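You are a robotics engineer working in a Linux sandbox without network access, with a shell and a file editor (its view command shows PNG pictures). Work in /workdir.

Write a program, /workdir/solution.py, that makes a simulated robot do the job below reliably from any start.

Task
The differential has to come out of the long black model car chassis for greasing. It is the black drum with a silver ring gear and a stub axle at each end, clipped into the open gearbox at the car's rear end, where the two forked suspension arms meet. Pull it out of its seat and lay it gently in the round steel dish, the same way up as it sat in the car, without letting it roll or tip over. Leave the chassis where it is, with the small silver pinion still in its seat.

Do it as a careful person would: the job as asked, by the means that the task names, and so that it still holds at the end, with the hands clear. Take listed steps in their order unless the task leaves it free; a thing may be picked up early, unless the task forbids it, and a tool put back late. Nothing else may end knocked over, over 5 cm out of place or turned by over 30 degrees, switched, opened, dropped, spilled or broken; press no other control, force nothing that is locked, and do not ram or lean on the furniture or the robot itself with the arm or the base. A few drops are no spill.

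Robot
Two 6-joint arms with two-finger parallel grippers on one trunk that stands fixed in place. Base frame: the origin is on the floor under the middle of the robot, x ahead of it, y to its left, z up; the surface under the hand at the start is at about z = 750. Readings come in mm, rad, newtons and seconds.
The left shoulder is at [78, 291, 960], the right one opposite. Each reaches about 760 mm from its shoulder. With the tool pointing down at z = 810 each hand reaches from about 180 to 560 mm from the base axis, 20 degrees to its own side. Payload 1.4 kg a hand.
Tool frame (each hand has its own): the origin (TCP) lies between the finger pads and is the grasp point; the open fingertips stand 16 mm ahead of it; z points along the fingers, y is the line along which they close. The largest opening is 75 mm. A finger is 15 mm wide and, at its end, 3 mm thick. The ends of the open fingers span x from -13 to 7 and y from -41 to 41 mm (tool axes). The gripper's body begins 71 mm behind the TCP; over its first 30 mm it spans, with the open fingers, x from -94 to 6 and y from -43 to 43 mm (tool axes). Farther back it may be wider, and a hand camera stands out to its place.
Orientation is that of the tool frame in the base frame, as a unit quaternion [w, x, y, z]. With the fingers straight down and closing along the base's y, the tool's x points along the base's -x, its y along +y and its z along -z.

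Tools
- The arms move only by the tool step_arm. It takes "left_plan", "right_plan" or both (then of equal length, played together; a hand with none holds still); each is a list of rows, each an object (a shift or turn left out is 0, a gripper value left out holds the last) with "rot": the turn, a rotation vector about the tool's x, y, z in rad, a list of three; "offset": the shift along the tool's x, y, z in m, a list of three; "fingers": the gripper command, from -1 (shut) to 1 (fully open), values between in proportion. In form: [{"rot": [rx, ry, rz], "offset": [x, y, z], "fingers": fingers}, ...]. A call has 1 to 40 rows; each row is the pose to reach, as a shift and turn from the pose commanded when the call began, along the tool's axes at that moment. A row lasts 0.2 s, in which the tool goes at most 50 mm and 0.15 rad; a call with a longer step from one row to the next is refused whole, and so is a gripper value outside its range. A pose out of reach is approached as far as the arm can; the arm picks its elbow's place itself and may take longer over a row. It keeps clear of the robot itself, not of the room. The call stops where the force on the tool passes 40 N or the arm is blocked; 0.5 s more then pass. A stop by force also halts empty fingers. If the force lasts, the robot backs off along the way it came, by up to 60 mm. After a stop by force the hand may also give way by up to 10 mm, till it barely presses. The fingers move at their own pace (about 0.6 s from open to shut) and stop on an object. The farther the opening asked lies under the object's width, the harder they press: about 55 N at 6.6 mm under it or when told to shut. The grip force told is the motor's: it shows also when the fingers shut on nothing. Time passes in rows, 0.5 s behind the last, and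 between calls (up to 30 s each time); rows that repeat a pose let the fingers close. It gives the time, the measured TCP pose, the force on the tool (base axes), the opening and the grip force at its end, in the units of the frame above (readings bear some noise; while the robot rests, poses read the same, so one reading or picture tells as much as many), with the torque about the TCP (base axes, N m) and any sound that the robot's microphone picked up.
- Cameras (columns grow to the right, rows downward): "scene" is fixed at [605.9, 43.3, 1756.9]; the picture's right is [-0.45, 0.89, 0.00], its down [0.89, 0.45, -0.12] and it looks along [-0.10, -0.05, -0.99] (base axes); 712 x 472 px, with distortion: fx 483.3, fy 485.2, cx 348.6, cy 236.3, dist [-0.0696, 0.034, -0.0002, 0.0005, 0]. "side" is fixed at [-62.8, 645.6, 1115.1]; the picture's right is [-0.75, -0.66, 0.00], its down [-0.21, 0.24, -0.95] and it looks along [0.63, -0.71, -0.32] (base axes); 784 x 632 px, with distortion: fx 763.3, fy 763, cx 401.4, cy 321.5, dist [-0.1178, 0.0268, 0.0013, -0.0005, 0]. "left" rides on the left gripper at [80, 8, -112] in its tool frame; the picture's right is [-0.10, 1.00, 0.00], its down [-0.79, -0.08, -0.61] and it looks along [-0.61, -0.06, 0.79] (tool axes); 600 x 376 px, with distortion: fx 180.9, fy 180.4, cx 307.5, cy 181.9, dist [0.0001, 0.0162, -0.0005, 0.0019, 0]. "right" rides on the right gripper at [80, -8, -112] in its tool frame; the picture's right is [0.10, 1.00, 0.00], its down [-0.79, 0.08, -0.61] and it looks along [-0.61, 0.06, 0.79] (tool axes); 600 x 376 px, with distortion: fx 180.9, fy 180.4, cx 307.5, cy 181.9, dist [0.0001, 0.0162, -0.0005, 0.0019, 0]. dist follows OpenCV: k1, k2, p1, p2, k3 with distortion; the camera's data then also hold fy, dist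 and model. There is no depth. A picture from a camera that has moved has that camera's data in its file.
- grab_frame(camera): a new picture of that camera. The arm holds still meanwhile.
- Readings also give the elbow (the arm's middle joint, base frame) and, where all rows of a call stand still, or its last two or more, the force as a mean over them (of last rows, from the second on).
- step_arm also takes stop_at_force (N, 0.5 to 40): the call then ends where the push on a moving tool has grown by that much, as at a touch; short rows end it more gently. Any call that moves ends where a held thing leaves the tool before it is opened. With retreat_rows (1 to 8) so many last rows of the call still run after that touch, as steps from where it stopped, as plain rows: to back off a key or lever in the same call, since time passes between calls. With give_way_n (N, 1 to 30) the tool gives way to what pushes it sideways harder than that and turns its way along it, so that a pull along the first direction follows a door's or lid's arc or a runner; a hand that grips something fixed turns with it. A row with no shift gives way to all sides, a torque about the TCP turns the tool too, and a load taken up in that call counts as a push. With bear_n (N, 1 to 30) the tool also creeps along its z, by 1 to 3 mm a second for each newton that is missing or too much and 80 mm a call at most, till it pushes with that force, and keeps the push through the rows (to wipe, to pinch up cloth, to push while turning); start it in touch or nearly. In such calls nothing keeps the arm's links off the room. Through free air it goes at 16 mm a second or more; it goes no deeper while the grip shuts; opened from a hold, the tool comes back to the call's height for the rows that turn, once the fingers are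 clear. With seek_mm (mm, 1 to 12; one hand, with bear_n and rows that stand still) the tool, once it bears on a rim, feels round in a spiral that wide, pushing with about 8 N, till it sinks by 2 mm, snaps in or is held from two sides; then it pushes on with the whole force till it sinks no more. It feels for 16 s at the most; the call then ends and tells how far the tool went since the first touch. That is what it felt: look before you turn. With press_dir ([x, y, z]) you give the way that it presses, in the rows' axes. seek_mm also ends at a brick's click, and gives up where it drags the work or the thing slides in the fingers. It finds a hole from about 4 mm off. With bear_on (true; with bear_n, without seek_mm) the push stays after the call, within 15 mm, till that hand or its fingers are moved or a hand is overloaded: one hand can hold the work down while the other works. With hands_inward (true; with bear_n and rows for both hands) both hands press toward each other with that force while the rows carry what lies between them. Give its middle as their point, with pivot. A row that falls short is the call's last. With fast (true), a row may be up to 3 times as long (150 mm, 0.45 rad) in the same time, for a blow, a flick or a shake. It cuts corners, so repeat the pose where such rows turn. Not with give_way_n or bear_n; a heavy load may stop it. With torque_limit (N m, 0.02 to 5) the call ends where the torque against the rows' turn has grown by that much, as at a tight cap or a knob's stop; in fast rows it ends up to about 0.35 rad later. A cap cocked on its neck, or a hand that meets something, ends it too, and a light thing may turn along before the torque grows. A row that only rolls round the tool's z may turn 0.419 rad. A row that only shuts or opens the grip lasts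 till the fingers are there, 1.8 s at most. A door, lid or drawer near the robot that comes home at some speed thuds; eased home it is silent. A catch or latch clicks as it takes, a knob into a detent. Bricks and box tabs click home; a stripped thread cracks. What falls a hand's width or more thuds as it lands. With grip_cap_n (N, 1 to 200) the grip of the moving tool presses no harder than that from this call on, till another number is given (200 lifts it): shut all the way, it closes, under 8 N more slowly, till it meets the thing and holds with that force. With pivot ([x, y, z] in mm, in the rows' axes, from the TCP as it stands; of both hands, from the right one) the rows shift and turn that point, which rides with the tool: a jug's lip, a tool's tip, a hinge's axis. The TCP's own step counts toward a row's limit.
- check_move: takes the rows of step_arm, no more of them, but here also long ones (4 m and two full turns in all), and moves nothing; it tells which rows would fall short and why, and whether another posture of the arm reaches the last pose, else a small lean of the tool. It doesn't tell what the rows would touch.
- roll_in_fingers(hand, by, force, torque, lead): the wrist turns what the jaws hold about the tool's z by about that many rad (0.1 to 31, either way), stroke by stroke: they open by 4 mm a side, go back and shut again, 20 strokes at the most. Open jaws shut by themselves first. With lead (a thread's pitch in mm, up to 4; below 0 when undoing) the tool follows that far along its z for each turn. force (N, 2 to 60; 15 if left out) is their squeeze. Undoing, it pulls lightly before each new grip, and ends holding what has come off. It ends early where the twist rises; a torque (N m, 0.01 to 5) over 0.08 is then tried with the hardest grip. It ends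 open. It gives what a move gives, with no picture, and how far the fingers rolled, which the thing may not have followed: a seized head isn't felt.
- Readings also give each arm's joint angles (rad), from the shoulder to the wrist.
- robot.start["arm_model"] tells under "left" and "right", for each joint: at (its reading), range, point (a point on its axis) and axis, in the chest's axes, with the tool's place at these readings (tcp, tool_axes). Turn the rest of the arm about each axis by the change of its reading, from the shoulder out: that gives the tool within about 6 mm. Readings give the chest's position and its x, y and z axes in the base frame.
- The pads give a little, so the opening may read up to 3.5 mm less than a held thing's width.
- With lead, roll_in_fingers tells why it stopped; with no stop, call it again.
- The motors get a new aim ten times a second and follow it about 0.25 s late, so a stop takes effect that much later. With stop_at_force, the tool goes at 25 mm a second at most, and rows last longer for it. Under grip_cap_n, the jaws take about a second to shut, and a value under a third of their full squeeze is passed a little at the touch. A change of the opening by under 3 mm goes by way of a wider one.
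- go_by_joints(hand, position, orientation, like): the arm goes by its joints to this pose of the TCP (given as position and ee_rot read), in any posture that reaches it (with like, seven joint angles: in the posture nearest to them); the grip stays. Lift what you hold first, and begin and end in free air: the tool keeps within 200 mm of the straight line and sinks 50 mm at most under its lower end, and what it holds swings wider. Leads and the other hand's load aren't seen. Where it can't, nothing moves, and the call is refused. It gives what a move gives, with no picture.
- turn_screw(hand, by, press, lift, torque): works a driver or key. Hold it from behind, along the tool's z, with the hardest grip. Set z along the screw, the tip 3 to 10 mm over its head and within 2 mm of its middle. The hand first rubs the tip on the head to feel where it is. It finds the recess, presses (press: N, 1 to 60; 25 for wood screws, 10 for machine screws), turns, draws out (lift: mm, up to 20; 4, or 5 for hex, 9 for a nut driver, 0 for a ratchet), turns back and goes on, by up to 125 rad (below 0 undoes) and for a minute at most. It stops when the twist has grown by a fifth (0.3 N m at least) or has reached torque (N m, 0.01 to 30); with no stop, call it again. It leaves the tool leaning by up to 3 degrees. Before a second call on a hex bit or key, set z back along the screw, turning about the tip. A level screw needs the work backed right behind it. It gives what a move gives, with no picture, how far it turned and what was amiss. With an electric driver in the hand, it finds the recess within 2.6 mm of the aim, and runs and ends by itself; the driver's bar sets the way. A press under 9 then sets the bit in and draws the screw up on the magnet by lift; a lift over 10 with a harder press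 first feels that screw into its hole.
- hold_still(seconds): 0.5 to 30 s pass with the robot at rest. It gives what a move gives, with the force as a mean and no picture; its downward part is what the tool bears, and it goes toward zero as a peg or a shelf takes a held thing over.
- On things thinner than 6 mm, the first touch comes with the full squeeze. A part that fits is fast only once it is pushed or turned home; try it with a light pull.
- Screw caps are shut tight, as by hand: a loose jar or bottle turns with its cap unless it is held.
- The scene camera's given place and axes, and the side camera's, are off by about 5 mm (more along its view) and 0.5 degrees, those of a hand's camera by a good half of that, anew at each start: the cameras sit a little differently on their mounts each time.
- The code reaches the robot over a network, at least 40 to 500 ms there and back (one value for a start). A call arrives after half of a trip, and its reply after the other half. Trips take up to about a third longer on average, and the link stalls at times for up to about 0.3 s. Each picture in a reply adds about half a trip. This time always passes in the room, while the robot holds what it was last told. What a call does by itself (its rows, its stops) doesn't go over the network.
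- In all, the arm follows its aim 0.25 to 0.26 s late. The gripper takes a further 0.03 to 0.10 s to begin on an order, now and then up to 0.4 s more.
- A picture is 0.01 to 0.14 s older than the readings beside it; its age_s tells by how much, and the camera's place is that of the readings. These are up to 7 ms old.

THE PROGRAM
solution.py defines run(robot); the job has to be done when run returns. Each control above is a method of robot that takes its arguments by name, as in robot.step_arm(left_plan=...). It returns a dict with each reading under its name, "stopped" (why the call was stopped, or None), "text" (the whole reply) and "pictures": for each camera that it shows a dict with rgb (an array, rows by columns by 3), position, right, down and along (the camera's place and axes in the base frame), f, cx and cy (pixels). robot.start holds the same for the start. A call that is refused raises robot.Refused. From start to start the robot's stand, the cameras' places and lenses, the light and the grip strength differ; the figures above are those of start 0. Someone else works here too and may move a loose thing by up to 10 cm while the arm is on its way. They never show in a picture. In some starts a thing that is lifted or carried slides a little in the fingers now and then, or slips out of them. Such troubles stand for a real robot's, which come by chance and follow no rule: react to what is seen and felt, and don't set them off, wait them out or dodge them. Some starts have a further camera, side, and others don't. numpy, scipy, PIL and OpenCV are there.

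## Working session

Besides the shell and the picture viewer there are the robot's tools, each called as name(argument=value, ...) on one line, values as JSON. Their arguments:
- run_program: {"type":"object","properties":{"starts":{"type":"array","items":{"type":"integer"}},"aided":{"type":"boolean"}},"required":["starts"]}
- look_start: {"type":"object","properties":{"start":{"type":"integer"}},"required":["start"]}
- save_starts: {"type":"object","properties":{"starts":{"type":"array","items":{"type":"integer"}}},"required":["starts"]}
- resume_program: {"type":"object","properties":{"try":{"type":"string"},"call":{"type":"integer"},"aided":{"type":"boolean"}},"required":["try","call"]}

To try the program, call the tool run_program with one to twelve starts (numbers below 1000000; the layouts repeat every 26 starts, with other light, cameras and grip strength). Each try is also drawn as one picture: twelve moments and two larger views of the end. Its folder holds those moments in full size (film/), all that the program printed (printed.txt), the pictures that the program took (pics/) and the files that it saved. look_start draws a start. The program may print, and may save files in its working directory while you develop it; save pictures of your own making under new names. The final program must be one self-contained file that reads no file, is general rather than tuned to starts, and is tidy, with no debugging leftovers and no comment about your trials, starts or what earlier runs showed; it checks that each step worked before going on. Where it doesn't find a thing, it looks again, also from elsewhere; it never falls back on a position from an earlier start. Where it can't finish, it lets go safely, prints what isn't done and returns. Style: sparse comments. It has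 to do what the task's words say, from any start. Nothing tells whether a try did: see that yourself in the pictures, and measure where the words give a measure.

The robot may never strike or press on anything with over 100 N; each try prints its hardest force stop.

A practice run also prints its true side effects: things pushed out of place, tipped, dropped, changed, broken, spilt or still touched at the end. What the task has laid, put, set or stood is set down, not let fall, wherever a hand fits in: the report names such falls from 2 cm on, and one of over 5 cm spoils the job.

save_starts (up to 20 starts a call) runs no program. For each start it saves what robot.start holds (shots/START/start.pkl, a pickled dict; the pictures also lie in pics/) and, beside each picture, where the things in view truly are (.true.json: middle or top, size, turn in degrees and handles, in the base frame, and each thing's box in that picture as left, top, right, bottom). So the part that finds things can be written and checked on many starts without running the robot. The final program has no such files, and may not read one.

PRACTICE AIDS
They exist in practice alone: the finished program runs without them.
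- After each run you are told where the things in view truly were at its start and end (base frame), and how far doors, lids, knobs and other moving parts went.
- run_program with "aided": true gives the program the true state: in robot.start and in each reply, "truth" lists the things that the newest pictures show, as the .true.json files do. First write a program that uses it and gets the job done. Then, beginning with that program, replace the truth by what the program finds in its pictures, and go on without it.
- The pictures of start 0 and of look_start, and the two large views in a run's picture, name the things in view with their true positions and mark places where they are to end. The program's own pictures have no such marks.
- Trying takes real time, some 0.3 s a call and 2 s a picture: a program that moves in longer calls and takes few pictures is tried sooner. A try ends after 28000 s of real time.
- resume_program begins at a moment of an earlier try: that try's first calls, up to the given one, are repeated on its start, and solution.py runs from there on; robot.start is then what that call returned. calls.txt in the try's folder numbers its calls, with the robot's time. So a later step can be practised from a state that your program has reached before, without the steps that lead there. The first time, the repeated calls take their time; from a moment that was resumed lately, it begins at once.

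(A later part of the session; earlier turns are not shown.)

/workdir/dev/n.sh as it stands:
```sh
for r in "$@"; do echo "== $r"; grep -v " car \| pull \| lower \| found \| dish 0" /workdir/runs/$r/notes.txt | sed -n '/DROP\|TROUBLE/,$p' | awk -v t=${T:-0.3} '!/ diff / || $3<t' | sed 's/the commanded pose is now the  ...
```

run_program(starts=[27,28,29,30,31,32], aided=true)

```text
start 27: the program ran to its end; ended at 316 s after 258 calls; force stops 0; side effects: none; picture: runs/026_start27/film.png
truly, at the start (base frame, mm): model car chassis middle [592.0, 20.0, 766.0], turned -90.0 degrees; steel parts dish middle [280.0, 200.0, 760.0], turned -90.0 degrees; right suspension arm middle [402.0, -29.0, 779.0], turned to -0.0 degrees (shut 0.0, open 22.0); left suspension arm middle [403.0, 67.0, 777.0], turned to -0.0 degrees (shut 0.0, open 22.0); differential middle [406.0, 22.0, 782.0], turned -90.0 degrees; crown gear middle [406.0, 25.0, 782.0], turned to -0.0 degrees (shut 0.0, open 360.0); pinion shaft middle [431.0, 21.0, 782.0], turned to -0.0 degrees (shut 0.0, open 360.0); pinion in its bearings middle [432.0, 21.0, 782.0], turned -90.0 degrees; steel washer middle [298.0, 222.0, 755.0], turned -90.0 degrees; steel washer middle [277.0, 226.0, 755.0], turned -50.0 degrees; 2 mm black hex key middle [550.0, 125.0, 751.0], turned -102.0 degrees; drive shaft middle [478.0, -340.0, 753.0], turned -94.0 degrees; drive shaft middle [500.0, -340.0, 753.0], turned -84.0 degrees; small screwdriver middle [486.0, 364.0, 758.0], turned 7.0 degrees; wheel nut middle [415.0, -415.0, 780.0], turned -70.0 degrees; hub carrier middle [418.0, -414.0, 766.0], turned -70.0 degrees
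truly, at the end (base frame, mm): model car chassis middle [592.0, 20.0, 766.0], turned -90.0 degrees; steel parts dish middle [280.0, 200.0, 760.0], turned -90.0 degrees; steel washer middle [277.0, 226.0, 755.0], turned -50.0 degrees; steel washer middle [298.0, 222.0, 755.0], turned -90.0 degrees; crown gear middle [285.0, 199.0, 769.0], turned to 0.6 degrees (shut 0.0, open 360.0); differential middle [282.0, 198.0, 768.0], turned -149.0 degrees; small screwdriver middle [486.0, 364.0, 758.0], turned 7.0 degrees; 3 mm silver hex key middle [462.0, 409.0, 751.0], turned -10.0 degrees; right suspension arm middle [402.0, -29.0, 779.0], turned to -0.0 degrees (shut 0.0, open 22.0); drive shaft middle [478.0, -340.0, 753.0], turned -94.0 degrees; hub carrier middle [418.0, -414.0, 766.0], turned -70.0 degrees; pinion shaft middle [431.0, 21.0, 782.0], turned to 0.3 degrees (shut 0.0, open 360.0); pinion in its bearings middle [432.0, 21.0, 782.0], turned -90.0 degrees; drive shaft middle [500.0, -340.0, 753.0], turned -84.0 degrees; white cap middle [560.0, 311.0, 758.0], turned 39.0 degrees; left suspension arm middle [403.0, 67.0, 777.0], turned to -0.0 degrees (shut 0.0, open 22.0)
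truly, parts that move: right suspension arm turns from 0 (shut) to 22 (open) degrees: -0 at the start, -0 to -0 on the way, -0 at the end; left suspension arm turns from 0 (shut) to 22 (open) degrees: -0 at the start, -0 to -0 on the way, -0 at the end; crown gear turns from 0 (shut) to 360 (open) degrees: -0 at the start, -0.1 to 7.2 on the way, 0.6 at the end; pinion shaft turns from 0 (shut) to 360 (open) degrees: -0 at the start, -0 to 0.4 on the way, 0.3 at the end; parts scale tare button slides from 0 (shut) to 2 (open) mm: -0 at the start, -0 to -0 on the way, -0 at the end
Trying again, as the left arm forced drop.
The differential lies in the dish.

start 28: the program ran to its end; ended at 147 s after 119 calls; force stops 8, the hardest at 40 N; side effects: none; picture: runs/026_start28/film.png
truly, at the start (base frame, mm): model car chassis middle [642.0, 20.0, 766.0], turned -90.0 degrees; steel parts dish middle [330.0, 200.0, 760.0], turned -90.0 degrees; right suspension arm middle [452.0, -28.0, 779.0], turned to -0.0 degrees (shut 0.0, open 22.0); steel washer middle [327.0, 226.0, 755.0], turned -50.0 degrees; steel washer middle [348.0, 222.0, 755.0], turned -90.0 degrees; differential middle [456.0, 22.0, 782.0], turned -90.0 degrees; crown gear middle [456.0, 25.0, 782.0], turned to -0.0 degrees (shut 0.0, open 360.0); pinion shaft middle [481.0, 21.0, 782.0], turned to -0.0 degrees (shut 0.0, open 360.0); pinion in its bearings middle [482.0, 21.0, 782.0], turned -90.0 degrees; left suspension arm middle [453.0, 67.0, 777.0], turned to -0.0 degrees (shut 0.0, open 22.0); small screwdriver middle [535.0, 364.0, 758.0], turned 7.0 degrees; drive shaft middle [528.0, -340.0, 753.0], turned -94.0 degrees; 2 mm black hex key middle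 [600.0, 125.0, 751.0], turned -102.0 degrees; drive shaft middle [550.0, -340.0, 753.0], turned -84.0 degrees; 3 mm silver hex key middle [512.0, 409.0, 751.0], turned -10.0 degrees; hub carrier middle [468.0, -414.0, 766.0], turned -70.0 degrees
truly, at the end (base frame, mm): model car chassis middle [641.0, 21.0, 766.0], turned -90.0 degrees; steel parts dish middle [330.0, 200.0, 760.0], turned -90.0 degrees; differential middle [433.0, 17.0, 796.0], turned -84.0 degrees; crown gear middle [432.0, 20.0, 797.0], turned to 4.6 degrees (shut 0.0, open 360.0); right suspension arm middle [451.0, -28.0, 779.0], turned to -0.0 degrees (shut 0.0, open 22.0); pinion shaft middle [480.0, 21.0, 782.0], turned to 4.6 degrees (shut 0.0, open 360.0); pinion in its bearings middle [481.0, 21.0, 782.0], turned -90.0 degrees; left suspension arm middle [452.0, 67.0, 777.0], turned to -0.0 degrees (shut 0.0, open 22.0); 2 mm black hex key middle [600.0, 125.0, 751.0], turned -102.0 degrees; steel washer middle [348.0, 222.0, 755.0], turned -90.0 degrees; wheel nut middle [465.0, -415.0, 780.0], turned -70.0 degrees; hub carrier middle [468.0, -414.0, 766.0], turned -70.0 degrees; drive shaft middle [528.0, -340.0, 753.0], turned -94.0 degrees; drive cup middle [704.0, 182.0, 756.0], turned 47.0 degrees; drive shaft middle [550.0, -340.0, 753.0], turned -84.0 degrees; hub carrier middle [467.0, -461.0, 766.0], turned -120.0 degrees
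truly, parts that move: right suspension arm turns from 0 (shut) to 22 (open) degrees: -0 at the start, -0 to -0 on the way, -0 at the end; crown gear turns from 0 (shut) to 360 (open) degrees: -0 at the start, -1.8 to 5.5 on the way, 4.6 at the end; pinion shaft turns from 0 (shut) to 360 (open) degrees: -0 at the start, -0.1 to 4.6 on the way, 4.6 at the end; left suspension arm turns from 0 (shut) to 22 (open) degrees: -0 at the start, -0 to -0 on the way, -0 at the end; parts scale tare button slides from 0 (shut) to 2 (open) mm: -0 at the start, -0 to -0 on the way, -0 at the end
Trying again, as the left arm forced drop.
Trying again, as the left arm stopped in row 6 (left hand): the held thing left the tool; the commanded pose is now the measured one.
Trying again, as the left arm stopped in row 3 (left hand): the force on the tool passed its limit at 40 N (the readings are from after the stop); the commanded pose is now the measured one.
Trying again, as the left arm stopped in row 3 (left hand): the force on the tool passed its limit at 40 N (the readings are from after the stop); the commanded pose is now the measured one.
Trying again, as the left arm stopped in row 3 (left hand): the force on the tool passed its limit at 40 N (the readings are from after the stop); the commanded pose is now the measured one.
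Trying again, as the left arm stopped in row 6 (left hand): the force on the tool passed its limit at 40 N (the readings are from after the stop); the commanded pose is now the measured one.
Trying again, as the left arm stopped in row 5 (left hand): the force on the tool passed its limit at 40 N (the readings are from after the stop); the commanded pose is now the measured one.
Trying again, as the left arm stopped in row 4 (left hand): the force on the tool passed its limit at 40 N (the readings are from after the stop); the commanded pose is now the measured one.
Not done: the differential is not laid in the dish, as the left arm stopped in row 3 (left hand): the force on the tool passed its limit at 40 N (the readings are from after the stop); the commanded pose is now the measured one.

start 29: the program ran to its end; ended at 325 s after 197 calls; force stops 0; side effects: none; picture: runs/026_start29/film.png
truly, at the start (base frame, mm): model car chassis middle [642.0, 70.0, 766.0], turned -90.0 degrees; steel parts dish middle [330.0, 250.0, 760.0], turned -90.0 degrees; steel washer middle [348.0, 272.0, 755.0], turned -90.0 degrees; steel washer middle [327.0, 276.0, 755.0], turned -50.0 degrees; left suspension arm middle [453.0, 117.0, 777.0], turned to -0.0 degrees (shut 0.0, open 22.0); crown gear middle [456.0, 75.0, 782.0], turned to -0.0 degrees (shut 0.0, open 360.0); differential middle [456.0, 72.0, 782.0], turned -90.0 degrees; pinion shaft middle [481.0, 71.0, 782.0], turned to -0.0 degrees (shut 0.0, open 360.0); pinion in its bearings middle [482.0, 71.0, 782.0], turned -90.0 degrees; right suspension arm middle [452.0, 22.0, 779.0], turned to -0.0 degrees (shut 0.0, open 22.0); 2 mm black hex key middle [600.0, 175.0, 751.0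], turned -102.0 degrees; small screwdriver middle [535.0, 414.0, 758.0], turned 7.0 degrees; 3 mm silver hex key middle [512.0, 459.0, 751.0], turned -10.0 degrees; drive shaft middle [528.0, -290.0, 753.0], turned -94.0 degrees; wheel nut middle [465.0, -365.0, 780.0], turned -70.0 degrees; white cap middle [610.0, 361.0, 758.0], turned 39.0 degrees
truly, at the end (base frame, mm): model car chassis middle [641.0, 70.0, 766.0], turned -90.0 degrees; steel parts dish middle [330.0, 250.0, 760.0], turned -90.0 degrees; crown gear middle [331.0, 254.0, 769.0], turned to 0.0 degrees (shut 0.0, open 360.0); steel washer middle [327.0, 276.0, 755.0], turned -50.0 degrees; differential middle [331.0, 251.0, 768.0], turned -90.0 degrees; steel washer middle [348.0, 272.0, 755.0], turned -90.0 degrees; small screwdriver middle [535.0, 414.0, 758.0], turned 7.0 degrees; wheel nut middle [465.0, -365.0, 780.0], turned -70.0 degrees; 3 mm silver hex key middle [512.0, 459.0, 751.0], turned -10.0 degrees; left suspension arm middle [451.0, 117.0, 777.0], turned to -0.0 degrees (shut 0.0, open 22.0); hub carrier middle [468.0, -364.0, 766.0], turned -70.0 degrees; right suspension arm middle [450.0, 21.0, 779.0], turned to -0.0 degrees (shut 0.0, open 22.0); drive shaft middle [528.0, -290.0, 753.0], turned -94.0 degrees; wheel nut middle [465.0, -410.0, 780.0], turned -120.0 degrees; hub carrier middle [467.0, -411.0, 766.0], turned -120.0 degrees; drive shaft middle [550.0, -290.0, 753.0], turned -84.0 degrees
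truly, parts that move: left suspension arm turns from 0 (shut) to 22 (open) degrees: -0 at the start, -0 to -0 on the way, -0 at the end; crown gear turns from 0 (shut) to 360 (open) degrees: -0 at the start, -3.4 to 5.8 on the way, 0 at the end; pinion shaft turns from 0 (shut) to 360 (open) degrees: -0 at the start, -0 to 15.5 on the way, 15.5 at the end; right suspension arm turns from 0 (shut) to 22 (open) degrees: -0 at the start, -0 to -0 on the way, -0 at the end
Trying again, as the left arm forced drop.
The differential lies in the dish.

start 30: the program ran to its end; ended at 219 s after 162 calls; force stops 0; side effects: none; picture: runs/026_start30/film.png
truly, at the start (base frame, mm): model car chassis middle [592.0, 20.0, 766.0], turned -90.0 degrees; steel parts dish middle [280.0, 200.0, 760.0], turned -90.0 degrees; left suspension arm middle [403.0, 67.0, 777.0], turned to -0.0 degrees (shut 0.0, open 22.0); steel washer middle [298.0, 222.0, 755.0], turned -90.0 degrees; steel washer middle [277.0, 226.0, 755.0], turned -50.0 degrees; crown gear middle [406.0, 25.0, 782.0], turned to -0.0 degrees (shut 0.0, open 360.0); differential middle [406.0, 22.0, 782.0], turned -90.0 degrees; pinion shaft middle [431.0, 21.0, 782.0], turned to -0.0 degrees (shut 0.0, open 360.0); pinion in its bearings middle [432.0, 21.0, 782.0], turned -90.0 degrees; right suspension arm middle [402.0, -29.0, 779.0], turned to -0.0 degrees (shut 0.0, open 22.0); 2 mm black hex key middle [550.0, 125.0, 751.0], turned -102.0 degrees; small screwdriver middle [486.0, 364.0, 758.0], turned 7.0 degrees; white cap middle [560.0, 311.0, 758.0], turned 39.0 degrees; thread lock tube middle [579.0, 288.0, 756.0], turned 39.0 degrees; 3 mm silver hex key middle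 [462.0, 409.0, 751.0], turned -10.0 degrees; cocktail stick middle [623.0, 292.0, 751.0], turned -18.0 degrees
truly, at the end (base frame, mm): model car chassis middle [591.0, 20.0, 766.0], turned -90.0 degrees; steel parts dish middle [280.0, 200.0, 760.0], turned -90.0 degrees; steel washer middle [277.0, 226.0, 755.0], turned -50.0 degrees; steel washer middle [298.0, 222.0, 755.0], turned -90.0 degrees; crown gear middle [288.0, 199.0, 769.0], turned to 5.8 degrees (shut 0.0, open 360.0); differential middle [286.0, 198.0, 768.0], turned -147.0 degrees; small screwdriver middle [486.0, 364.0, 758.0], turned 7.0 degrees; 3 mm silver hex key middle [462.0, 409.0, 751.0], turned -10.0 degrees; right suspension arm middle [401.0, -28.0, 779.0], turned to -0.0 degrees (shut 0.0, open 22.0); wheel nut middle [415.0, -415.0, 780.0], turned -70.0 degrees; drive shaft middle [478.0, -340.0, 753.0], turned -94.0 degrees; hub carrier middle [418.0, -414.0, 766.0], turned -70.0 degrees; pinion shaft middle [431.0, 21.0, 782.0], turned to 2.5 degrees (shut 0.0, open 360.0); pinion in its bearings middle [432.0, 21.0, 782.0], turned -90.0 degrees; drive shaft middle [500.0, -340.0, 753.0], turned -84.0 degrees; left suspension arm middle [402.0, 68.0, 777.0], turned to -0.0 degrees (shut 0.0, open 22.0)
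truly, parts that move: left suspension arm turns from 0 (shut) to 22 (open) degrees: -0 at the start, -0 to -0 on the way, -0 at the end; crown gear turns from 0 (shut) to 360 (open) degrees: -0 at the start, -2.3 to 6.9 on the way, 5.8 at the end; pinion shaft turns from 0 (shut) to 360 (open) degrees: -0 at the start, -0 to 2.5 on the way, 2.5 at the end; right suspension arm turns from 0 (shut) to 22 (open) degrees: -0 at the start, -0 to -0 on the way, -0 at the end
Trying again, as the left arm forced drop.
The differential lies in the dish.

start 31: the program ran to its end; ended at 191 s after 150 calls; force stops 0; side effects: none; picture: runs/026_start31/film.png
truly, at the start (base frame, mm): model car chassis middle [642.0, 20.0, 766.0], turned -90.0 degrees; steel parts dish middle [330.0, 200.0, 760.0], turned -90.0 degrees; right suspension arm middle [452.0, -28.0, 779.0], turned to -0.0 degrees (shut 0.0, open 22.0); steel washer middle [327.0, 226.0, 755.0], turned -50.0 degrees; steel washer middle [348.0, 222.0, 755.0], turned -90.0 degrees; differential middle [456.0, 22.0, 782.0], turned -90.0 degrees; crown gear middle [456.0, 25.0, 782.0], turned to -0.0 degrees (shut 0.0, open 360.0); pinion shaft middle [481.0, 21.0, 782.0], turned to -0.0 degrees (shut 0.0, open 360.0); pinion in its bearings middle [482.0, 21.0, 782.0], turned -90.0 degrees; left suspension arm middle [453.0, 67.0, 777.0], turned to -0.0 degrees (shut 0.0, open 22.0); small screwdriver middle [535.0, 364.0, 758.0], turned 7.0 degrees; drive shaft middle [528.0, -340.0, 753.0], turned -94.0 degrees; 2 mm black hex key middle [600.0, 125.0, 751.0], turned -102.0 degrees; drive shaft middle [550.0, -340.0, 753.0], turned -84.0 degrees; hub carrier middle [468.0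, -414.0, 766.0], turned -70.0 degrees; 3 mm silver hex key middle [512.0, 409.0, 751.0], turned -10.0 degrees
truly, at the end (base frame, mm): model car chassis middle [641.0, 21.0, 766.0], turned -90.0 degrees; steel parts dish middle [330.0, 200.0, 760.0], turned -90.0 degrees; steel washer middle [327.0, 226.0, 755.0], turned -50.0 degrees; steel washer middle [348.0, 222.0, 755.0], turned -90.0 degrees; crown gear middle [334.0, 201.0, 769.0], turned to -4.7 degrees (shut 0.0, open 360.0); differential middle [334.0, 199.0, 768.0], turned -90.0 degrees; small screwdriver middle [535.0, 364.0, 758.0], turned 7.0 degrees; 3 mm silver hex key middle [512.0, 409.0, 751.0], turned -10.0 degrees; right suspension arm middle [451.0, -27.0, 779.0], turned to -0.0 degrees (shut 0.0, open 22.0); hub carrier middle [468.0, -414.0, 766.0], turned -70.0 degrees; drive shaft middle [528.0, -340.0, 753.0], turned -94.0 degrees; pinion shaft middle [480.0, 22.0, 782.0], turned to 10.2 degrees (shut 0.0, open 360.0); pinion in its bearings middle [481.0, 22.0, 782.0], turned -90.0 degrees; left suspension arm middle [452.0, 69.0, 777.0], turned to -0.0 degrees (shut 0.0, open 22.0); drive shaft middle [550.0, -340.0, 753.0], turned -84.0 degrees; parts scale tare button middle [479.0, 595.0, 769.0], slid to -0.0 (shut 0.0, open 2.0)
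truly, parts that move: right suspension arm turns from 0 (shut) to 22 (open) degrees: -0 at the start, -0 to -0 on the way, -0 at the end; crown gear turns from 0 (shut) to 360 (open) degrees: -0 at the start, -4.7 to 5.9 on the way, -4.7 at the end; pinion shaft turns from 0 (shut) to 360 (open) degrees: -0 at the start, -0.1 to 10.2 on the way, 10.2 at the end; left suspension arm turns from 0 (shut) to 22 (open) degrees: -0 at the start, -0 to -0 on the way, -0 at the end; parts scale tare button slides from 0 (shut) to 2 (open) mm: -0 at the start, -0 to -0 on the way, -0 at the end
Trying again, as the left arm forced drop.
The differential lies in the dish.

start 32: the program ran to its end; ended at 542 s after 413 calls; force stops 0; side effects: differential tipped; picture: runs/026_start32/film.png
truly, at the start (base frame, mm): model car chassis middle [642.0, 70.0, 766.0], turned -90.0 degrees; steel parts dish middle [330.0, 250.0, 760.0], turned -90.0 degrees; steel washer middle [327.0, 276.0, 755.0], turned -50.0 degrees; steel washer middle [348.0, 272.0, 755.0], turned -90.0 degrees; right suspension arm middle [452.0, 21.0, 779.0], turned to -0.0 degrees (shut 0.0, open 22.0); left suspension arm middle [453.0, 117.0, 777.0], turned to -0.0 degrees (shut 0.0, open 22.0); crown gear middle [456.0, 75.0, 782.0], turned to -0.0 degrees (shut 0.0, open 360.0); differential middle [456.0, 72.0, 782.0], turned -90.0 degrees; pinion shaft middle [481.0, 71.0, 782.0], turned to -0.0 degrees (shut 0.0, open 360.0); pinion in its bearings middle [482.0, 71.0, 782.0], turned -90.0 degrees; small screwdriver middle [536.0, 414.0, 758.0], turned 7.0 degrees; drive shaft middle [528.0, -290.0, 753.0], turned -94.0 degrees; 2 mm black hex key middle [600.0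, 175.0, 751.0], turned -102.0 degrees; 3 mm silver hex key middle [512.0, 459.0, 751.0], turned -10.0 degrees; drive shaft middle [550.0, -290.0, 753.0], turned -84.0 degrees; hub carrier middle [468.0, -364.0, 766.0], turned -70.0 degrees
truly, at the end (base frame, mm): model car chassis middle [641.0, 71.0, 766.0], turned -91.0 degrees; steel parts dish middle [330.0, 250.0, 760.0], turned -90.0 degrees; steel washer middle [327.0, 276.0, 755.0], turned -50.0 degrees; crown gear middle [333.0, 251.0, 769.0], turned to -10.4 degrees (shut 0.0, open 360.0); differential middle [333.0, 248.0, 768.0], turned -92.0 degrees; steel washer middle [348.0, 272.0, 755.0], turned -90.0 degrees; small screwdriver middle [536.0, 414.0, 758.0], turned 7.0 degrees; 3 mm silver hex key middle [512.0, 459.0, 751.0], turned -10.0 degrees; left suspension arm middle [453.0, 122.0, 777.0], turned to -0.0 degrees (shut 0.0, open 22.0); hub carrier middle [468.0, -364.0, 766.0], turned -70.0 degrees; drive shaft middle [528.0, -290.0, 753.0], turned -94.0 degrees; right suspension arm middle [450.0, 27.0, 779.0], turned to -0.0 degrees (shut 0.0, open 22.0); hub carrier middle [467.0, -412.0, 766.0], turned -120.0 degrees; drive shaft middle [550.0, -290.0, 753.0], turned -84.0 degrees; pinion shaft middle [480.0, 75.0, 782.0], turned to 4.1 degrees (shut 0.0, open 360.0); pinion in its bearings middle [481.0, 75.0, 782.0], turned -91.0 degrees
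truly, parts that move: right suspension arm turns from 0 (shut) to 22 (open) degrees: -0 at the start, -0 to -0 on the way, -0 at the end; left suspension arm turns from 0 (shut) to 22 (open) degrees: -0 at the start, -0 to -0 on the way, -0 at the end; crown gear turns from 0 (shut) to 360 (open) degrees: -0 at the start, -13.5 to 4 on the way, -10.4 at the end; pinion shaft turns from 0 (shut) to 360 (open) degrees: -0 at the start, -0.1 to 4.1 on the way, 4.1 at the end
Trying again, as the left hand does not settle on its place.
Trying again, as the left arm forced drop.
Trying again, as the left arm stopped in row 18 (left hand): the held thing left the tool; the commanded pose is now the measured one.
Trying again, as the left arm stopped in row 11 (left hand): the held thing left the tool; the commanded pose is now the measured one.
The differential lies in the dish.
```

```bash
cd /workdir; T=0.12 bash dev/n.sh 026_start27 026_start28 026_start29 026_start30 026_start31 026_start32 | grep -v "sights\|forced drop $\| aside \|plan grip\| yaw 0 \| laid" | cut -c1-150; grep " car left" runs/026_start32/notes.txt | head -24 | cut -c1-130
```

```text
== 026_start27
68.8 DROP at 5 of 13 
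83.5 fetch -24 [4, 6, 3, 10] 
102.3 PICK 10.5 [-0.0, -0.2, 0.2, 1.0, 1.0, -1.6] TRUE [368  19 796] yaw -1 rise 17 roll 0
138.1 rest [10.9, 0.7, 7.2, 423.9, 217.2, 767.2] rolled -19.79 -18.22 TRUE [426 220 764] yaw 6 rise 16 roll -16
149.6 ROLL -20.22 False TRUE [426 220 764] yaw 6 rise 16 roll -16
164.7 PICK 61.4 [-0.4, -1.2, -0.1, 3.0, -0.6, 1.3] TRUE [426 218 764] yaw 6 rise 17 roll -16
193.3 rest [13.3, 1.8, 15.3, 410.1, 217.1, 769.3] rolled -44.72 -42.73 TRUE [412 220 764] yaw 14 rise 16 roll -53
204.5 ROLL -46.73 False TRUE [412 220 764] yaw 14 rise 16 roll -53
219.5 PICK 61.1 [-0.1, -0.4, -0.1, 1.5, -1.5, 1.5] TRUE [414 218 764] yaw 14 rise 18 roll -53
249.9 rest [13.1, -0.3, -2.7, 422.0, 216.8, 768.5] rolled 9.82 12.69 TRUE [424 219 764] yaw -4 rise 16 roll -3
261.4 ROLL -0.31 True TRUE [424 219 764] yaw -4 rise 16 roll -3
276.2 PICK 61.4 [-0.3, -0.3, -0.2, 2.0, -0.2, 1.1] TRUE [425 217 764] yaw -4 rise 16 roll -3
276.2 yaw -60 0.0 
308.7 rest [10.8, -6.2, -59.6, 274.0, 195.6, 771.9] rolled 2.48 1.49 TRUE [282 198 768] yaw -59 rise 16 roll 0
315.9 end (np.float64(0.0), np.True_, np.False_, np.True_) TRUE [282 198 768] yaw -59 rise 16 roll 0
== 026_start28
67.0 DROP at 3 of 13 
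81.3 diff 0.0 [3.1, 13.7, 154.0, -78.5, 10.1, -1.5] rise 10 
84.2 fetch -24 [3, 5, 3, 7] 
103.0 PICK 10.4 [-0.4, -0.2, 0.4, 1.2, 0.4, 0.8] TRUE [434  16 797] yaw 3 rise 16 roll -5
105.3 !! [] stopped in row 6 (left hand): the held thing left the tool;  
105.3 TROUBLE the left arm stopped in row 6 (left hand): the held thing left the tool;  TRUE [433  17 796] yaw 6 rise 17 roll -1
117.4 changes [[405.0, 20.0, 769.0]] [0.34700000286102295] TRUE [433  17 796] yaw 6 rise 17 roll -1
123.9 diff 0.0 [-0.8, -0.1, 12.4, -51.5, 4.5, -3.3] rise 0 
126.7 !! [] stopped in row 3 (left hand): the force on the tool passed its limit at 40 N (the readings are from after the stop);  
126.7 TROUBLE the left arm stopped in row 3 (left hand): the force on the tool passed its limit at 40 N (the readings are from after the stop);  TRUE 
129.3 !! ["left hand out of reach, approached as far as the arm can: row 3 (row 3: the arm can't take that pose from this posture; short by 7.0 mm and
129.3 TROUBLE the left arm stopped in row 3 (left hand): the force on the tool passed its limit at 40 N (the readings are from after the stop);  TRUE 
132.3 !! [] stopped in row 3 (left hand): the force on the tool passed its limit at 40 N (the readings are from after the stop);  
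132.3 TROUBLE the left arm stopped in row 3 (left hand): the force on the tool passed its limit at 40 N (the readings are from after the stop);  TRUE 
135.8 !! [] stopped in row 6 (left hand): the force on the tool passed its limit at 40 N (the readings are from after the stop);  
135.8 TROUBLE the left arm stopped in row 6 (left hand): the force on the tool passed its limit at 40 N (the readings are from after the stop);  TRUE 
139.1 !! ["left hand out of reach, approached as far as the arm can: row 5 (row 5: the arm can't take that pose from this posture; short by 7.0 mm and
139.1 TROUBLE the left arm stopped in row 5 (left hand): the force on the tool passed its limit at 40 N (the readings are from after the stop);  TRUE 
142.0 !! [] stopped in row 4 (left hand): the force on the tool passed its limit at 40 N (the readings are from after the stop);  
142.0 TROUBLE the left arm stopped in row 4 (left hand): the force on the tool passed its limit at 40 N (the readings are from after the stop);  TRUE 
144.6 !! [] stopped in row 3 (left hand): the force on the tool passed its limit at 40 N (the readings are from after the stop);  
147.4 !! [] stopped in row 3 (left hand): the force on the tool passed its limit at 40 N (the readings are from after the stop);  
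== 026_start29
82.7 DROP at 5 of 13 
100.5 fetch -24 [5, 11, 4, 11] 
125.2 PICK 10.3 [0.7, 0.4, -0.0, 0.1, 0.8, -5.0] TRUE [413  71 796] yaw -4 rise 17 roll -3
170.5 rest [12.8, -0.0, -0.2, 448.4, 303.1, 765.8] rolled -6.04 -6.7 TRUE [447 302 764] yaw 2 rise 17 roll -19
186.6 ROLL -38.7 False TRUE [447 302 764] yaw 2 rise 17 roll -19
207.1 PICK 61.2 [-0.1, -1.5, 0.6, 4.5, -0.1, 2.4] TRUE [453 301 764] yaw 2 rise 17 roll -24
239.2 rest [13.8, -0.5, -4.1, 454.7, 298.6, 767.6] rolled 4.81 4.7 TRUE [454 299 764] yaw -1 rise 16 roll 19
255.4 ROLL 16.7 True TRUE [454 299 764] yaw -1 rise 16 roll 19
277.1 PICK 61.4 [-0.2, -0.2, -0.2, 1.4, 1.0, -0.8] TRUE [454 299 764] yaw -1 rise 16 roll 19
== 026_start30
67.5 DROP at 5 of 13 
82.6 fetch -24 [3, 3, 4, 9] 
100.9 PICK 8.8 [0.0, -0.6, -0.1, 1.5, -0.9, 0.5] TRUE [370  20 796] yaw -1 rise 19 roll -4
145.2 rest [13.1, -0.4, -3.7, 431.8, 220.9, 766.3] rolled 11.59 9.72 TRUE [430 224 764] yaw -3 rise 16 roll 0
157.6 ROLL -3.28 True TRUE [430 224 764] yaw -3 rise 16 roll 0
173.8 PICK 61.6 [-0.3, -0.1, -0.2, 1.2, -0.2, -1.0] TRUE [430 223 764] yaw -2 rise 16 roll 1
173.8 yaw -60 0.0 
211.2 rest [14.4, -8.1, -58.2, 285.5, 188.6, 778.7] rolled -1.91 -6.25 TRUE [286 197 768] yaw -56 rise 16 roll -3
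218.5 end (np.float64(4.0), np.True_, np.False_, np.True_) TRUE [286 197 768] yaw -56 rise 16 roll -3
== 026_start31
62.9 DROP at 3 of 13 
77.0 fetch -24 [5, 9, 2, 11] 
93.6 PICK 10.5 [-0.3, -0.2, -0.0, 0.5, -1.4, 1.0] TRUE [433  16 796] yaw -1 rise 17 roll 0
130.2 rest [14.6, -0.7, -5.5, 456.7, 253.4, 765.8] rolled 18.32 19.72 TRUE [459 254 764] yaw -4 rise 16 roll -3
141.2 ROLL 2.72 True TRUE [459 254 764] yaw -4 rise 16 roll -3
155.6 PICK 61.2 [0.2, -0.9, 0.3, 4.0, 1.2, 0.9] TRUE [461 254 764] yaw -4 rise 16 roll 1
== 026_start32
82.2 GRIP 61.5 [0.0, -0.1, -0.2, -0.3, 0.4, -0.8] 
82.2 again 0.83 [0.0, 0.0, 0.0, 0.0, 0.0, 0.0] 
90.5 PRESS [-1.1 -0.4 -7.8] 
94.6 !! ['heard: pop'] None 
116.0 DROP at 5 of 13 
118.6 TROUBLE the left arm forced drop TRUE [375   8 769] yaw 108 rise -15 roll 70
128.0 changes [[381.0, 5.0, 769.0], [465.0, 87.0, 769.0]] [0.3529999852180481, 0.054999999701976776] TRUE [375   8 769] yaw 108 rise -15 roll 70
132.0 rest [-12.0, -16.4, 106.6, 372.6, 2.4, 774.0] rolled -326.73 32.59 TRUE [375   8 769] yaw 108 rise -15 roll 70
132.0 fetch 6 [17, 16, 12, 1] 
149.0 PICK 32.1 [0.0, 0.1, 0.0, 0.3, 0.9, -1.0] TRUE [375   8 769] yaw 110 rise -16 roll 71
157.3 !! [] stopped in row 18 (left hand): the held thing left the tool;  
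157.3 TROUBLE the left arm stopped in row 18 (left hand): the held thing left the tool;  TRUE [310 132 764] yaw -97 rise 16 roll -53
167.7 changes [[315.0, 130.0, 769.0], [467.0, 86.0, 769.0], [311.0, 354.0, 769.0]] [0.22499999403953552, 0.05700000002980232, 0.05000000074505806] TRU
171.5 rest [9.2, -10.5, -97.1, 307.2, 128.7, 771.1] rolled 466.06 129.16 TRUE [310 132 764] yaw -97 rise 16 roll -53
171.5 fetch 6 [17, 16, 15, 14] 
190.4 PICK 32.1 [-0.1, -0.2, 0.0, -0.5, 0.7, -1.4] TRUE [310 132 764] yaw -97 rise 16 roll -53
228.2 rest [10.9, -0.6, -6.0, 458.4, 302.3, 763.4] rolled 15.54 135.26 TRUE [458 304 764] yaw -2 rise 16 roll -54
240.5 ROLL 130.26 False TRUE [458 304 764] yaw -2 rise 16 roll -54
257.9 PICK 61.3 [0.0, -0.2, 0.2, 1.3, 1.3, 0.5] TRUE [458 305 764] yaw -2 rise 16 roll -54
290.9 rest [14.1, -0.4, -3.6, 466.2, 302.5, 766.3] rolled 8.64 84.16 TRUE [467 302 764] yaw -2 rise 16 roll -109
293.0 !! ['left hand out of reach, approached as far as the arm can: row 3 (row 3: joint 4 at its end (1 is at the shoulder); short by 3.0 mm and 0.01
303.2 ROLL 88.16 False TRUE [467 302 764] yaw -2 rise 16 roll -109
306.6 !! ['left hand out of reach, approached as far as the arm can: row 9 (row 9: joint 4 at its end (1 is at the shoulder); short by 3.0 mm and 0.03
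326.9 PICK 61.3 [0.1, 0.1, -0.2, -0.3, -0.1, 1.0] TRUE [467 300 764] yaw -2 rise 16 roll -105
357.9 rest [14.3, -0.4, -3.5, 463.4, 301.3, 766.2] rolled 8.2 42.34 TRUE [464 301 764] yaw -2 rise 16 roll -164
360.2 !! ['left hand out of reach, approached as far as the arm can: row 4 (row 4: joint 4 at its end (1 is at the shoulder); short by 3.0 mm and 0.01
370.6 ROLL 18.34 True TRUE [464 301 764] yaw -2 rise 16 roll -164
395.5 PICK 61.3 [0.0, -0.0, -0.1, -0.2, 0.1, -1.7] TRUE [464 300 764] yaw -2 rise 16 roll -164
398.7 !! [] stopped in row 11 (left hand): the held thing left the tool;  
398.7 TROUBLE the left arm stopped in row 11 (left hand): the held thing left the tool;  TRUE [458 299 764] yaw 1 rise 16 roll -160
409.0 changes [[468.0, 292.0, 769.0], [466.0, 84.0, 769.0]] [0.40299999713897705, 0.04600000008940697] TRUE [458 299 764] yaw 1 rise 16 roll -160
412.8 rest [14.6, -0.0, -0.1, 456.9, 297.6, 766.8] rolled -10.77 8.82 TRUE [458 299 764] yaw 1 rise 16 roll -160
412.8 fetch 6 [17, 16, 15, 14] 
434.7 PICK 32.1 [-0.2, 0.4, -0.1, -1.7, -0.3, -3.2] TRUE [456 299 764] yaw 2 rise 16 roll -165
472.1 rest [16.1, 0.2, 1.5, 456.2, 300.4, 765.9] rolled -6.94 -8.6 TRUE [457 302 764] yaw 3 rise 16 roll 179
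484.5 ROLL -0.6 True TRUE [457 302 764] yaw 3 rise 16 roll 179
504.5 PICK 61.3 [-0.4, -0.4, -0.1, 2.4, 0.1, 0.9] TRUE [458 301 764] yaw 2 rise 16 roll 179
536.6 rest [16.9, -0.3, -1.9, 330.9, 245.5, 773.6] rolled 2.26 1.64 TRUE [333 248 768] yaw -2 rise 16 roll -179
542.2 end (np.float64(0.0), np.True_, np.False_, np.True_) TRUE [333 248 768] yaw -2 rise 16 roll -179
20.5 car left wide 256 [10.3, 4.0, 85.1] [-0.3, -0.4, -0.2, -12.7, -4.5, 3.3] 
24.3 car left near 252 [2.0, -0.0, 58.8] [-0.1, 0.1, -0.0, -1.3, -0.2, 0.5] 
25.9 car left near 213 [-2.0, 0.7, 34.9] [0.1, 0.1, 0.1, -0.7, 0.0, 0.3] 
27.7 car left near 202 [-3.4, 1.0, 22.8] [-0.0, -0.0, -0.0, -0.4, -0.1, 0.1] 
29.3 car left near 197 [-1.7, -0.4, 18.1] [0.1, 0.0, 0.1, -0.0, -0.3, -0.2] 
31.1 car left near 197 [0.9, -2.4, 11.5] [0.0, 0.0, 0.0, -0.5, 0.1, 0.1] 
32.7 car left near 192 [0.2, -2.0, 9.6] [-0.0, 0.0, -0.1, 0.5, 0.2, -0.2] 
34.1 car left near 192 [0.2, -1.9, 9.5] [0.0, -0.0, 0.1, 0.0, 0.8, -0.1] 
35.6 car left near 190 [0.2, -1.8, 9.5] [-0.0, 0.0, 0.1, 0.1, 0.5, 0.0] 
37.0 car left near 192 [0.1, -1.8, 9.6] [0.0, 0.0, 0.0, -0.1, -0.1, 0.1] 
38.5 car left near 187 [0.2, -1.7, 9.5] [0.1, 0.0, -0.0, -0.4, -0.4, 0.1] 
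39.9 car left near 166 [-8.0, 2.0, 7.3] [0.1, -0.1, -0.4, -0.4, 2.0, -0.1] 
41.5 car left near 164 [-7.9, 0.8, 6.0] [-0.1, -0.1, -0.1, 0.8, 1.3, 0.2] 
69.6 car left wide 259 [9.5, 1.8, 96.6] [-0.2, -0.4, -1.1, -12.9, -0.9, 3.4] 
73.1 car left near 255 [3.7, 0.1, 60.0] [-0.1, 0.1, -0.0, -1.2, -0.4, 0.5] 
74.7 car left near 214 [-1.5, -0.6, 33.9] [-0.0, 0.1, 0.0, -1.0, -0.0, 0.3] 
76.5 car left near 204 [-1.7, -0.6, 25.9] [0.1, 0.0, 0.0, -0.2, -0.3, -0.0] 
78.2 car left near 196 [-2.3, -0.9, 17.4] [-0.1, -0.0, 0.1, 0.4, 1.1, -0.2] 
80.0 car left near 185 [-2.2, -0.8, 8.3] [0.1, 0.0, 0.1, -0.5, 0.3, 0.3] 
82.2 car left near 191 [-2.4, 0.4, 8.0] [-0.1, -0.0, 0.2, 0.4, -0.8, -0.2] 
99.0 car left near 157 [-6.4, 0.4, 25.4] [0.1, -0.2, -0.2, 0.5, 0.4, 0.8] 
111.5 car left near 231 [-2.5, -0.4, 44.0] [-0.0, 0.1, 0.0, -0.2, -0.4, -0.0] 
112.8 car left near 231 [-2.5, -0.2, 44.1] [-0.1, 0.0, 0.0, 0.4, 0.5, -0.1] 
```

```bash
cd /workdir/dev; wc -l p0_head.py p1_vision.py p2_arm.py p3_job.py dbg.py mk.py; cat mk.py; cat p0_head.py; cat p2_arm.py
```

```text
   35 p0_head.py
  374 p1_vision.py
  153 p2_arm.py
  445 p3_job.py
   49 dbg.py
   18 mk.py
 1074 total
import numpy as np,sys,re,textwrap
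d='/workdir/dev/'
final='final' in sys.argv
def table(name,rows,per):
    items=['('+', '.join('%g'%(round(float(v),1)+0) for v in r)+')' for r in rows]
    return name+' = [\n'+''.join('    '+', '.join(items[i:i+per])+',\n' for i in range(0,len(items),per))+']\n'
V=np.load(d+'fingers.npy')
s=open(d+'p0_head.py').read()
s+='# Edges that stand out against the table: start, end, radius of the rod (or 0).\n'+table('CAR_EDGES',np.load(d+'S2.npy'),2)
s+="# The outlines of the left hand's fingers in the tool's frame, y from each finger's inner face.\nFINGER_EDGES = [\n"
for c in V: s+='    ['+', '.join('('+', '.join('%g'%(round(float(v),1)+0) for v in p)+')' for p in c)+'],\n'
s+=']\n\n\n'
for f in ('p1_vision.py','p2_arm.py','p3_job.py'): s+=open(d+f).read()
for a in sys.argv[1:]:
    if '=' in a: s+='\n'+a+'\n'
if final: s=''.join(l for l in s.splitlines(True) if '# DBG' not in l)
else: s+=open(d+'dbg.py').read()
open('/workdir/solution.py','w').write(s)
"""Takes the differential out of the model car and lays it in the steel dish (lengths in mm)."""
from contextlib import suppress
from itertools import product

import cv2
import numpy as np
from numpy.linalg import inv, norm
from scipy.ndimage import gaussian_filter1d, map_coordinates
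from scipy.spatial.transform import Rotation

SCORE = {}  # DBG
TABLE = 750
SEAT_HEIGHT = TABLE + 32
RIM_HEIGHT = TABLE + 20
RIM_RADIUS, FLOOR_RADIUS, DISH_DEPTH = 51, 41.5, 17
FOOT_RADIUS, FOOT_DEPTH = 45, 18.5
LYING_HEIGHT = TABLE + 14
ALONG_AXLE, ACROSS_AXLE = (58.7, 63.7), (4, 36)  # the openings of a good grip
SLOT_ANGLE = -55  # of the slot in the stub beside the gear, round the axle from straight up
GEAR, PINION = (-4, 9), (24, 0)  # where they gleam in the gearbox
OPEN, FINGERTIP = 75, 16
JOINT_STIFFNESS = 1000 * np.array([80, 80, 80, 80, 10, 10, 10])  # N mm / rad

# The differential's parts as they look: from and to along the axle (the gear at +y), radius, shade.
DARK, GROUND, SILVER = 0, 1, 2
PARTS = [(-29.7, -18.4, 3.9, DARK), (-18.4, -13.1, 5, SILVER), (-13.1, -8, 4.4, DARK), (-8, 6, 10.4, DARK),
         (6, 8.5, 16.5, SILVER), (8.5, 11.4, 15.7, SILVER), (11.4, 18, 5, SILVER), (18, 29.7, 3.9, DARK)]

# The car's shape, from the middle of the seated differential: x to the nose, y left, z up.
SILHOUETTE = [(-61, 57), (36, 57), (36, 90), (266, 90), (294, 66), (303, 28), (438, 17), (438, -18),
              (303, -33), (294, -68), (266, -93), (36, -93), (36, -60), (-61, -60)]
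WINDOW = [(152, 17), (212, 17), (212, -23), (152, -23)]
# The tops of the suspension arms, the block and the gearbox: start, end, 0.
RIDGES = [(60, 10, -2, -35, 60, -1, 0), (60, -12, -2, -41, -69, 1, 0), (-62, -9, 0, 30, -17, 4, 0),
          (-62, 9, 0, 30, 17, 4, 0), (-45, 0, 5, 30, 0, 5, 0)]


DOWN = turn('y', 180)
CAR = edge_points(CAR_EDGES)
OBSTACLES = np.vstack([CAR, edge_points(RIDGES)])[:, :3]


class Trouble(Exception):
    """A step didn't work."""


class Arm:
    """One arm. Poses are in the frame of its own readings, which is a little off the room's."""

    def __init__(self, robot, side):
        self.robot, self.side = robot, side
        self.model = robot.start['arm_model'][side]
        self.take(robot.start)
        self.aim, self.widths = self.pose, (0, 0)
        self.told_mount = self.mount = inv(self.pose) @ View(robot.start['pictures'][side]).T

    def take(self, reading):
        w, x, y, z = reading[self.side + '_ee_rot']
        self.pose = pose(Rotation.from_quat([x, y, z, w]).as_matrix(), reading[self.side + '_position'])
        self.gap = reading[self.side + '_finger_gap']
        self.joints = np.array(reading[self.side + '_joint angles'])

    def plan(self, poses, gap=None):
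        rows = []
        for T in poses:
            x = untwist(inv(self.aim) @ T)
            rows.append({'rot': x[:3].tolist(), 'offset': (x[3:] / 1000).tolist()})
            if gap is not None:
                rows[-1]['fingers'] = float(min(2 * gap / OPEN - 1, 1))
        return {self.side + '_plan': rows}

    def reaches(self, *poses):
        return 'short' not in self.robot.check_move(**self.plan(poses))['text']

    def play(self, poses, gap=None):
        reply = self.robot.step_arm(**self.plan(poses, gap))
        self.take(reply)
        self.aim = self.pose if reply['stopped'] or 'out of reach' in reply['text'] else poses[-1]
        if reply['stopped']:
            raise Trouble(f"the {self.side} arm {reply['stopped']}")

    def move(self, target, step=30, gap=None):
        start, x = self.aim, untwist(inv(self.aim) @ target)
        count = int(max(norm(x[3:]) / step, norm(x[:3]) / 0.12)) + 1
        poses = [start @ twist(x * (i + 1) / count) for i in range(count)] + [target]
        for first in range(0, len(poses), 40):
            self.play(poses[first:first + 40], gap)

    def steer(self, target, step=15):
        """Moves the aim by what the measured pose lacks, which makes up for the soft joints."""
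        self.move(pose(target[:3, :3] @ self.pose[:3, :3].T @ self.aim[:3, :3],
                       self.aim[:3, 3] + target[:3, 3] - self.pose[:3, 3]), step)

    def rise(self, height, step=15):
        self.move(shift(0, 0, height) @ self.aim, step)

    def grip(self, gap):
        self.play([self.aim] * 5, gap)

    def clasp(self, widths):
        """Shuts the fingers on something whose width lies in this range."""
        self.widths = widths
        self.grip(0)
        if not self.holds():
            raise Trouble('the fingers have missed their hold')

    def holds(self):
        return self.widths[0] < self.gap < self.widths[1]

    def touch_down(self, floor):
        """Lowers the hand until it stops following, as expected at this height, and eases off."""
        stalled, resting = 0, self.aim
        while stalled < (2 if self.pose[2, 3] < floor + 2.5 else 6):
            before = self.pose[2, 3]
            if before < floor - 25:
                raise Trouble('the hand feels no ground')
            self.rise(-2, 1)
            stalled = stalled + 1 if before - self.pose[2, 3] < 0.6 else 0
            resting = resting if stalled else self.aim
            note('lower', self.pose[2, 3] - floor, stalled)  # DBG
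        self.move(resting, 2)

    def forward(self, joints):
        T, m = np.eye(4), self.model
        for axis, point, angle in zip(m['axis'], m['point'], joints - m['at']):
            rot = Rotation.from_rotvec(np.multiply(axis, angle)).as_matrix()
            T = T @ pose(rot, point - rot @ point)
        return T @ pose(np.transpose(m['tool_axes']), m['tcp'])

    def flex(self, force):
        """The change of aim that makes the resting fingertips exert this force and no other."""
        here, tip = self.forward(self.joints), (0, 0, FINGERTIP)
        levers = [(apply(self.forward(self.joints + e), tip) - apply(here, tip)) / 1e-4 for e in np.eye(7) * 1e-4]
        return inv(here) @ self.forward(self.joints + np.dot(levers, force) / JOINT_STIFFNESS)

    def look(self):
        view = View(self.robot.grab_frame(camera=self.side)['pictures'][self.side])
        self.pose = view.T @ inv(self.told_mount)
        view.T = self.pose @ self.mount
        for corners in self.fingers() + [list(product((-94, 6), (-55, 55), (-62, -100)))]:
            view.hide(apply(inv(self.mount), corners))
        return view

    def fingers(self):
        outlines = [np.add(c, [0, sign * self.gap / 2, 0]) for c, sign in zip(FINGER_EDGES, (-1, 1))]
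        return outlines if self.side == 'left' else [c[::-1] * [1, -1, 1] for c in outlines]

    def calibrate(self):
        """Finds how the camera sits on the hand, from the open fingers against the table."""
        model = np.vstack([edge_points(np.c_[c[:-1], c[1:], np.zeros(len(c) - 1)], 3) for c in self.fingers()])
        view = self.look()
        view.hidden[:] = False
        T, agree = fit(view, inv(self.told_mount), model, finger_edges, (8, 5, 3, 2), [0.005] * 3 + [2.5] * 3)
        note('cal', self.side, agree.mean(), fmt(inv(self.told_mount) @ inv(T)))  # DBG
        if agree.mean() < 0.6:
            return False
        self.mount = inv(T)
        return True

    def find_chassis(self, guess):
        """The seat's frame from high above, where the guess may be some centimetres off."""
        view = self.look()
        near = inv(view.T) @ guess
        T, agree = best_fit(view, [near] + snap(view, near, CAR), CAR, dark_edges, (7, 5, 3, 2), [0.1] * 3 + [30] * 3)
        note('car', self.side, 'wide', agree.sum(), fmt(inv(view.T @ T) @ self.pose)[3:], fmt(inv(near) @ T), T=T, mount=self.mount)  # DBG
        if agree.sum() < 200 or (view.T @ T)[2, 2] < np.cos(np.radians(12)):
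            raise Trouble(f'the {self.side} camera does not find the chassis')
        return view.T @ T

    def see_chassis(self, guess):
        """The seat's frame within a few millimetres of where it was last seen."""
        view = self.look()
        near = inv(view.T) @ guess
        guesses = [near @ shift(*d) for d in np.vstack([np.zeros(3), 4 * np.eye(3), -4 * np.eye(3)])]
        T, agree = best_fit(view, guesses, CAR, dark_edges, (5, 4, 3, 2), [0.012] * 3 + [4] * 3)
        note('car', self.side, 'near', agree.sum(), fmt(inv(view.T @ T) @ self.pose)[3:], fmt(inv(near) @ T), T=T, mount=self.mount)  # DBG
        if agree.sum() < (130 if self.side == 'left' else 80) or apart(T, near) > 10:
            raise Trouble(f'the {self.side} camera has lost the chassis')
        return view.T @ T

    def see_dish(self, view, guess):
        """The rim's frame, turned like the guess, wherever the dish stands in view."""
        guesses = [guess, search_dish(view, guess, 160, range(-24, 25, 6))]
        found, score = max((fit_dish(view, g) for g in guesses if g is not None), key=lambda f: f[1])
        note('dish', SCORE['dish'], score, fmt(inv(found) @ self.pose)[3:], fmt(inv(guess) @ found), T=inv(view.T) @ found, mount=self.mount)  # DBG
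        if score < 0.35:
            raise Trouble(f'the {self.side} camera has lost the dish')
        return pose(guess[:3, :3], found[:3, 3])
```

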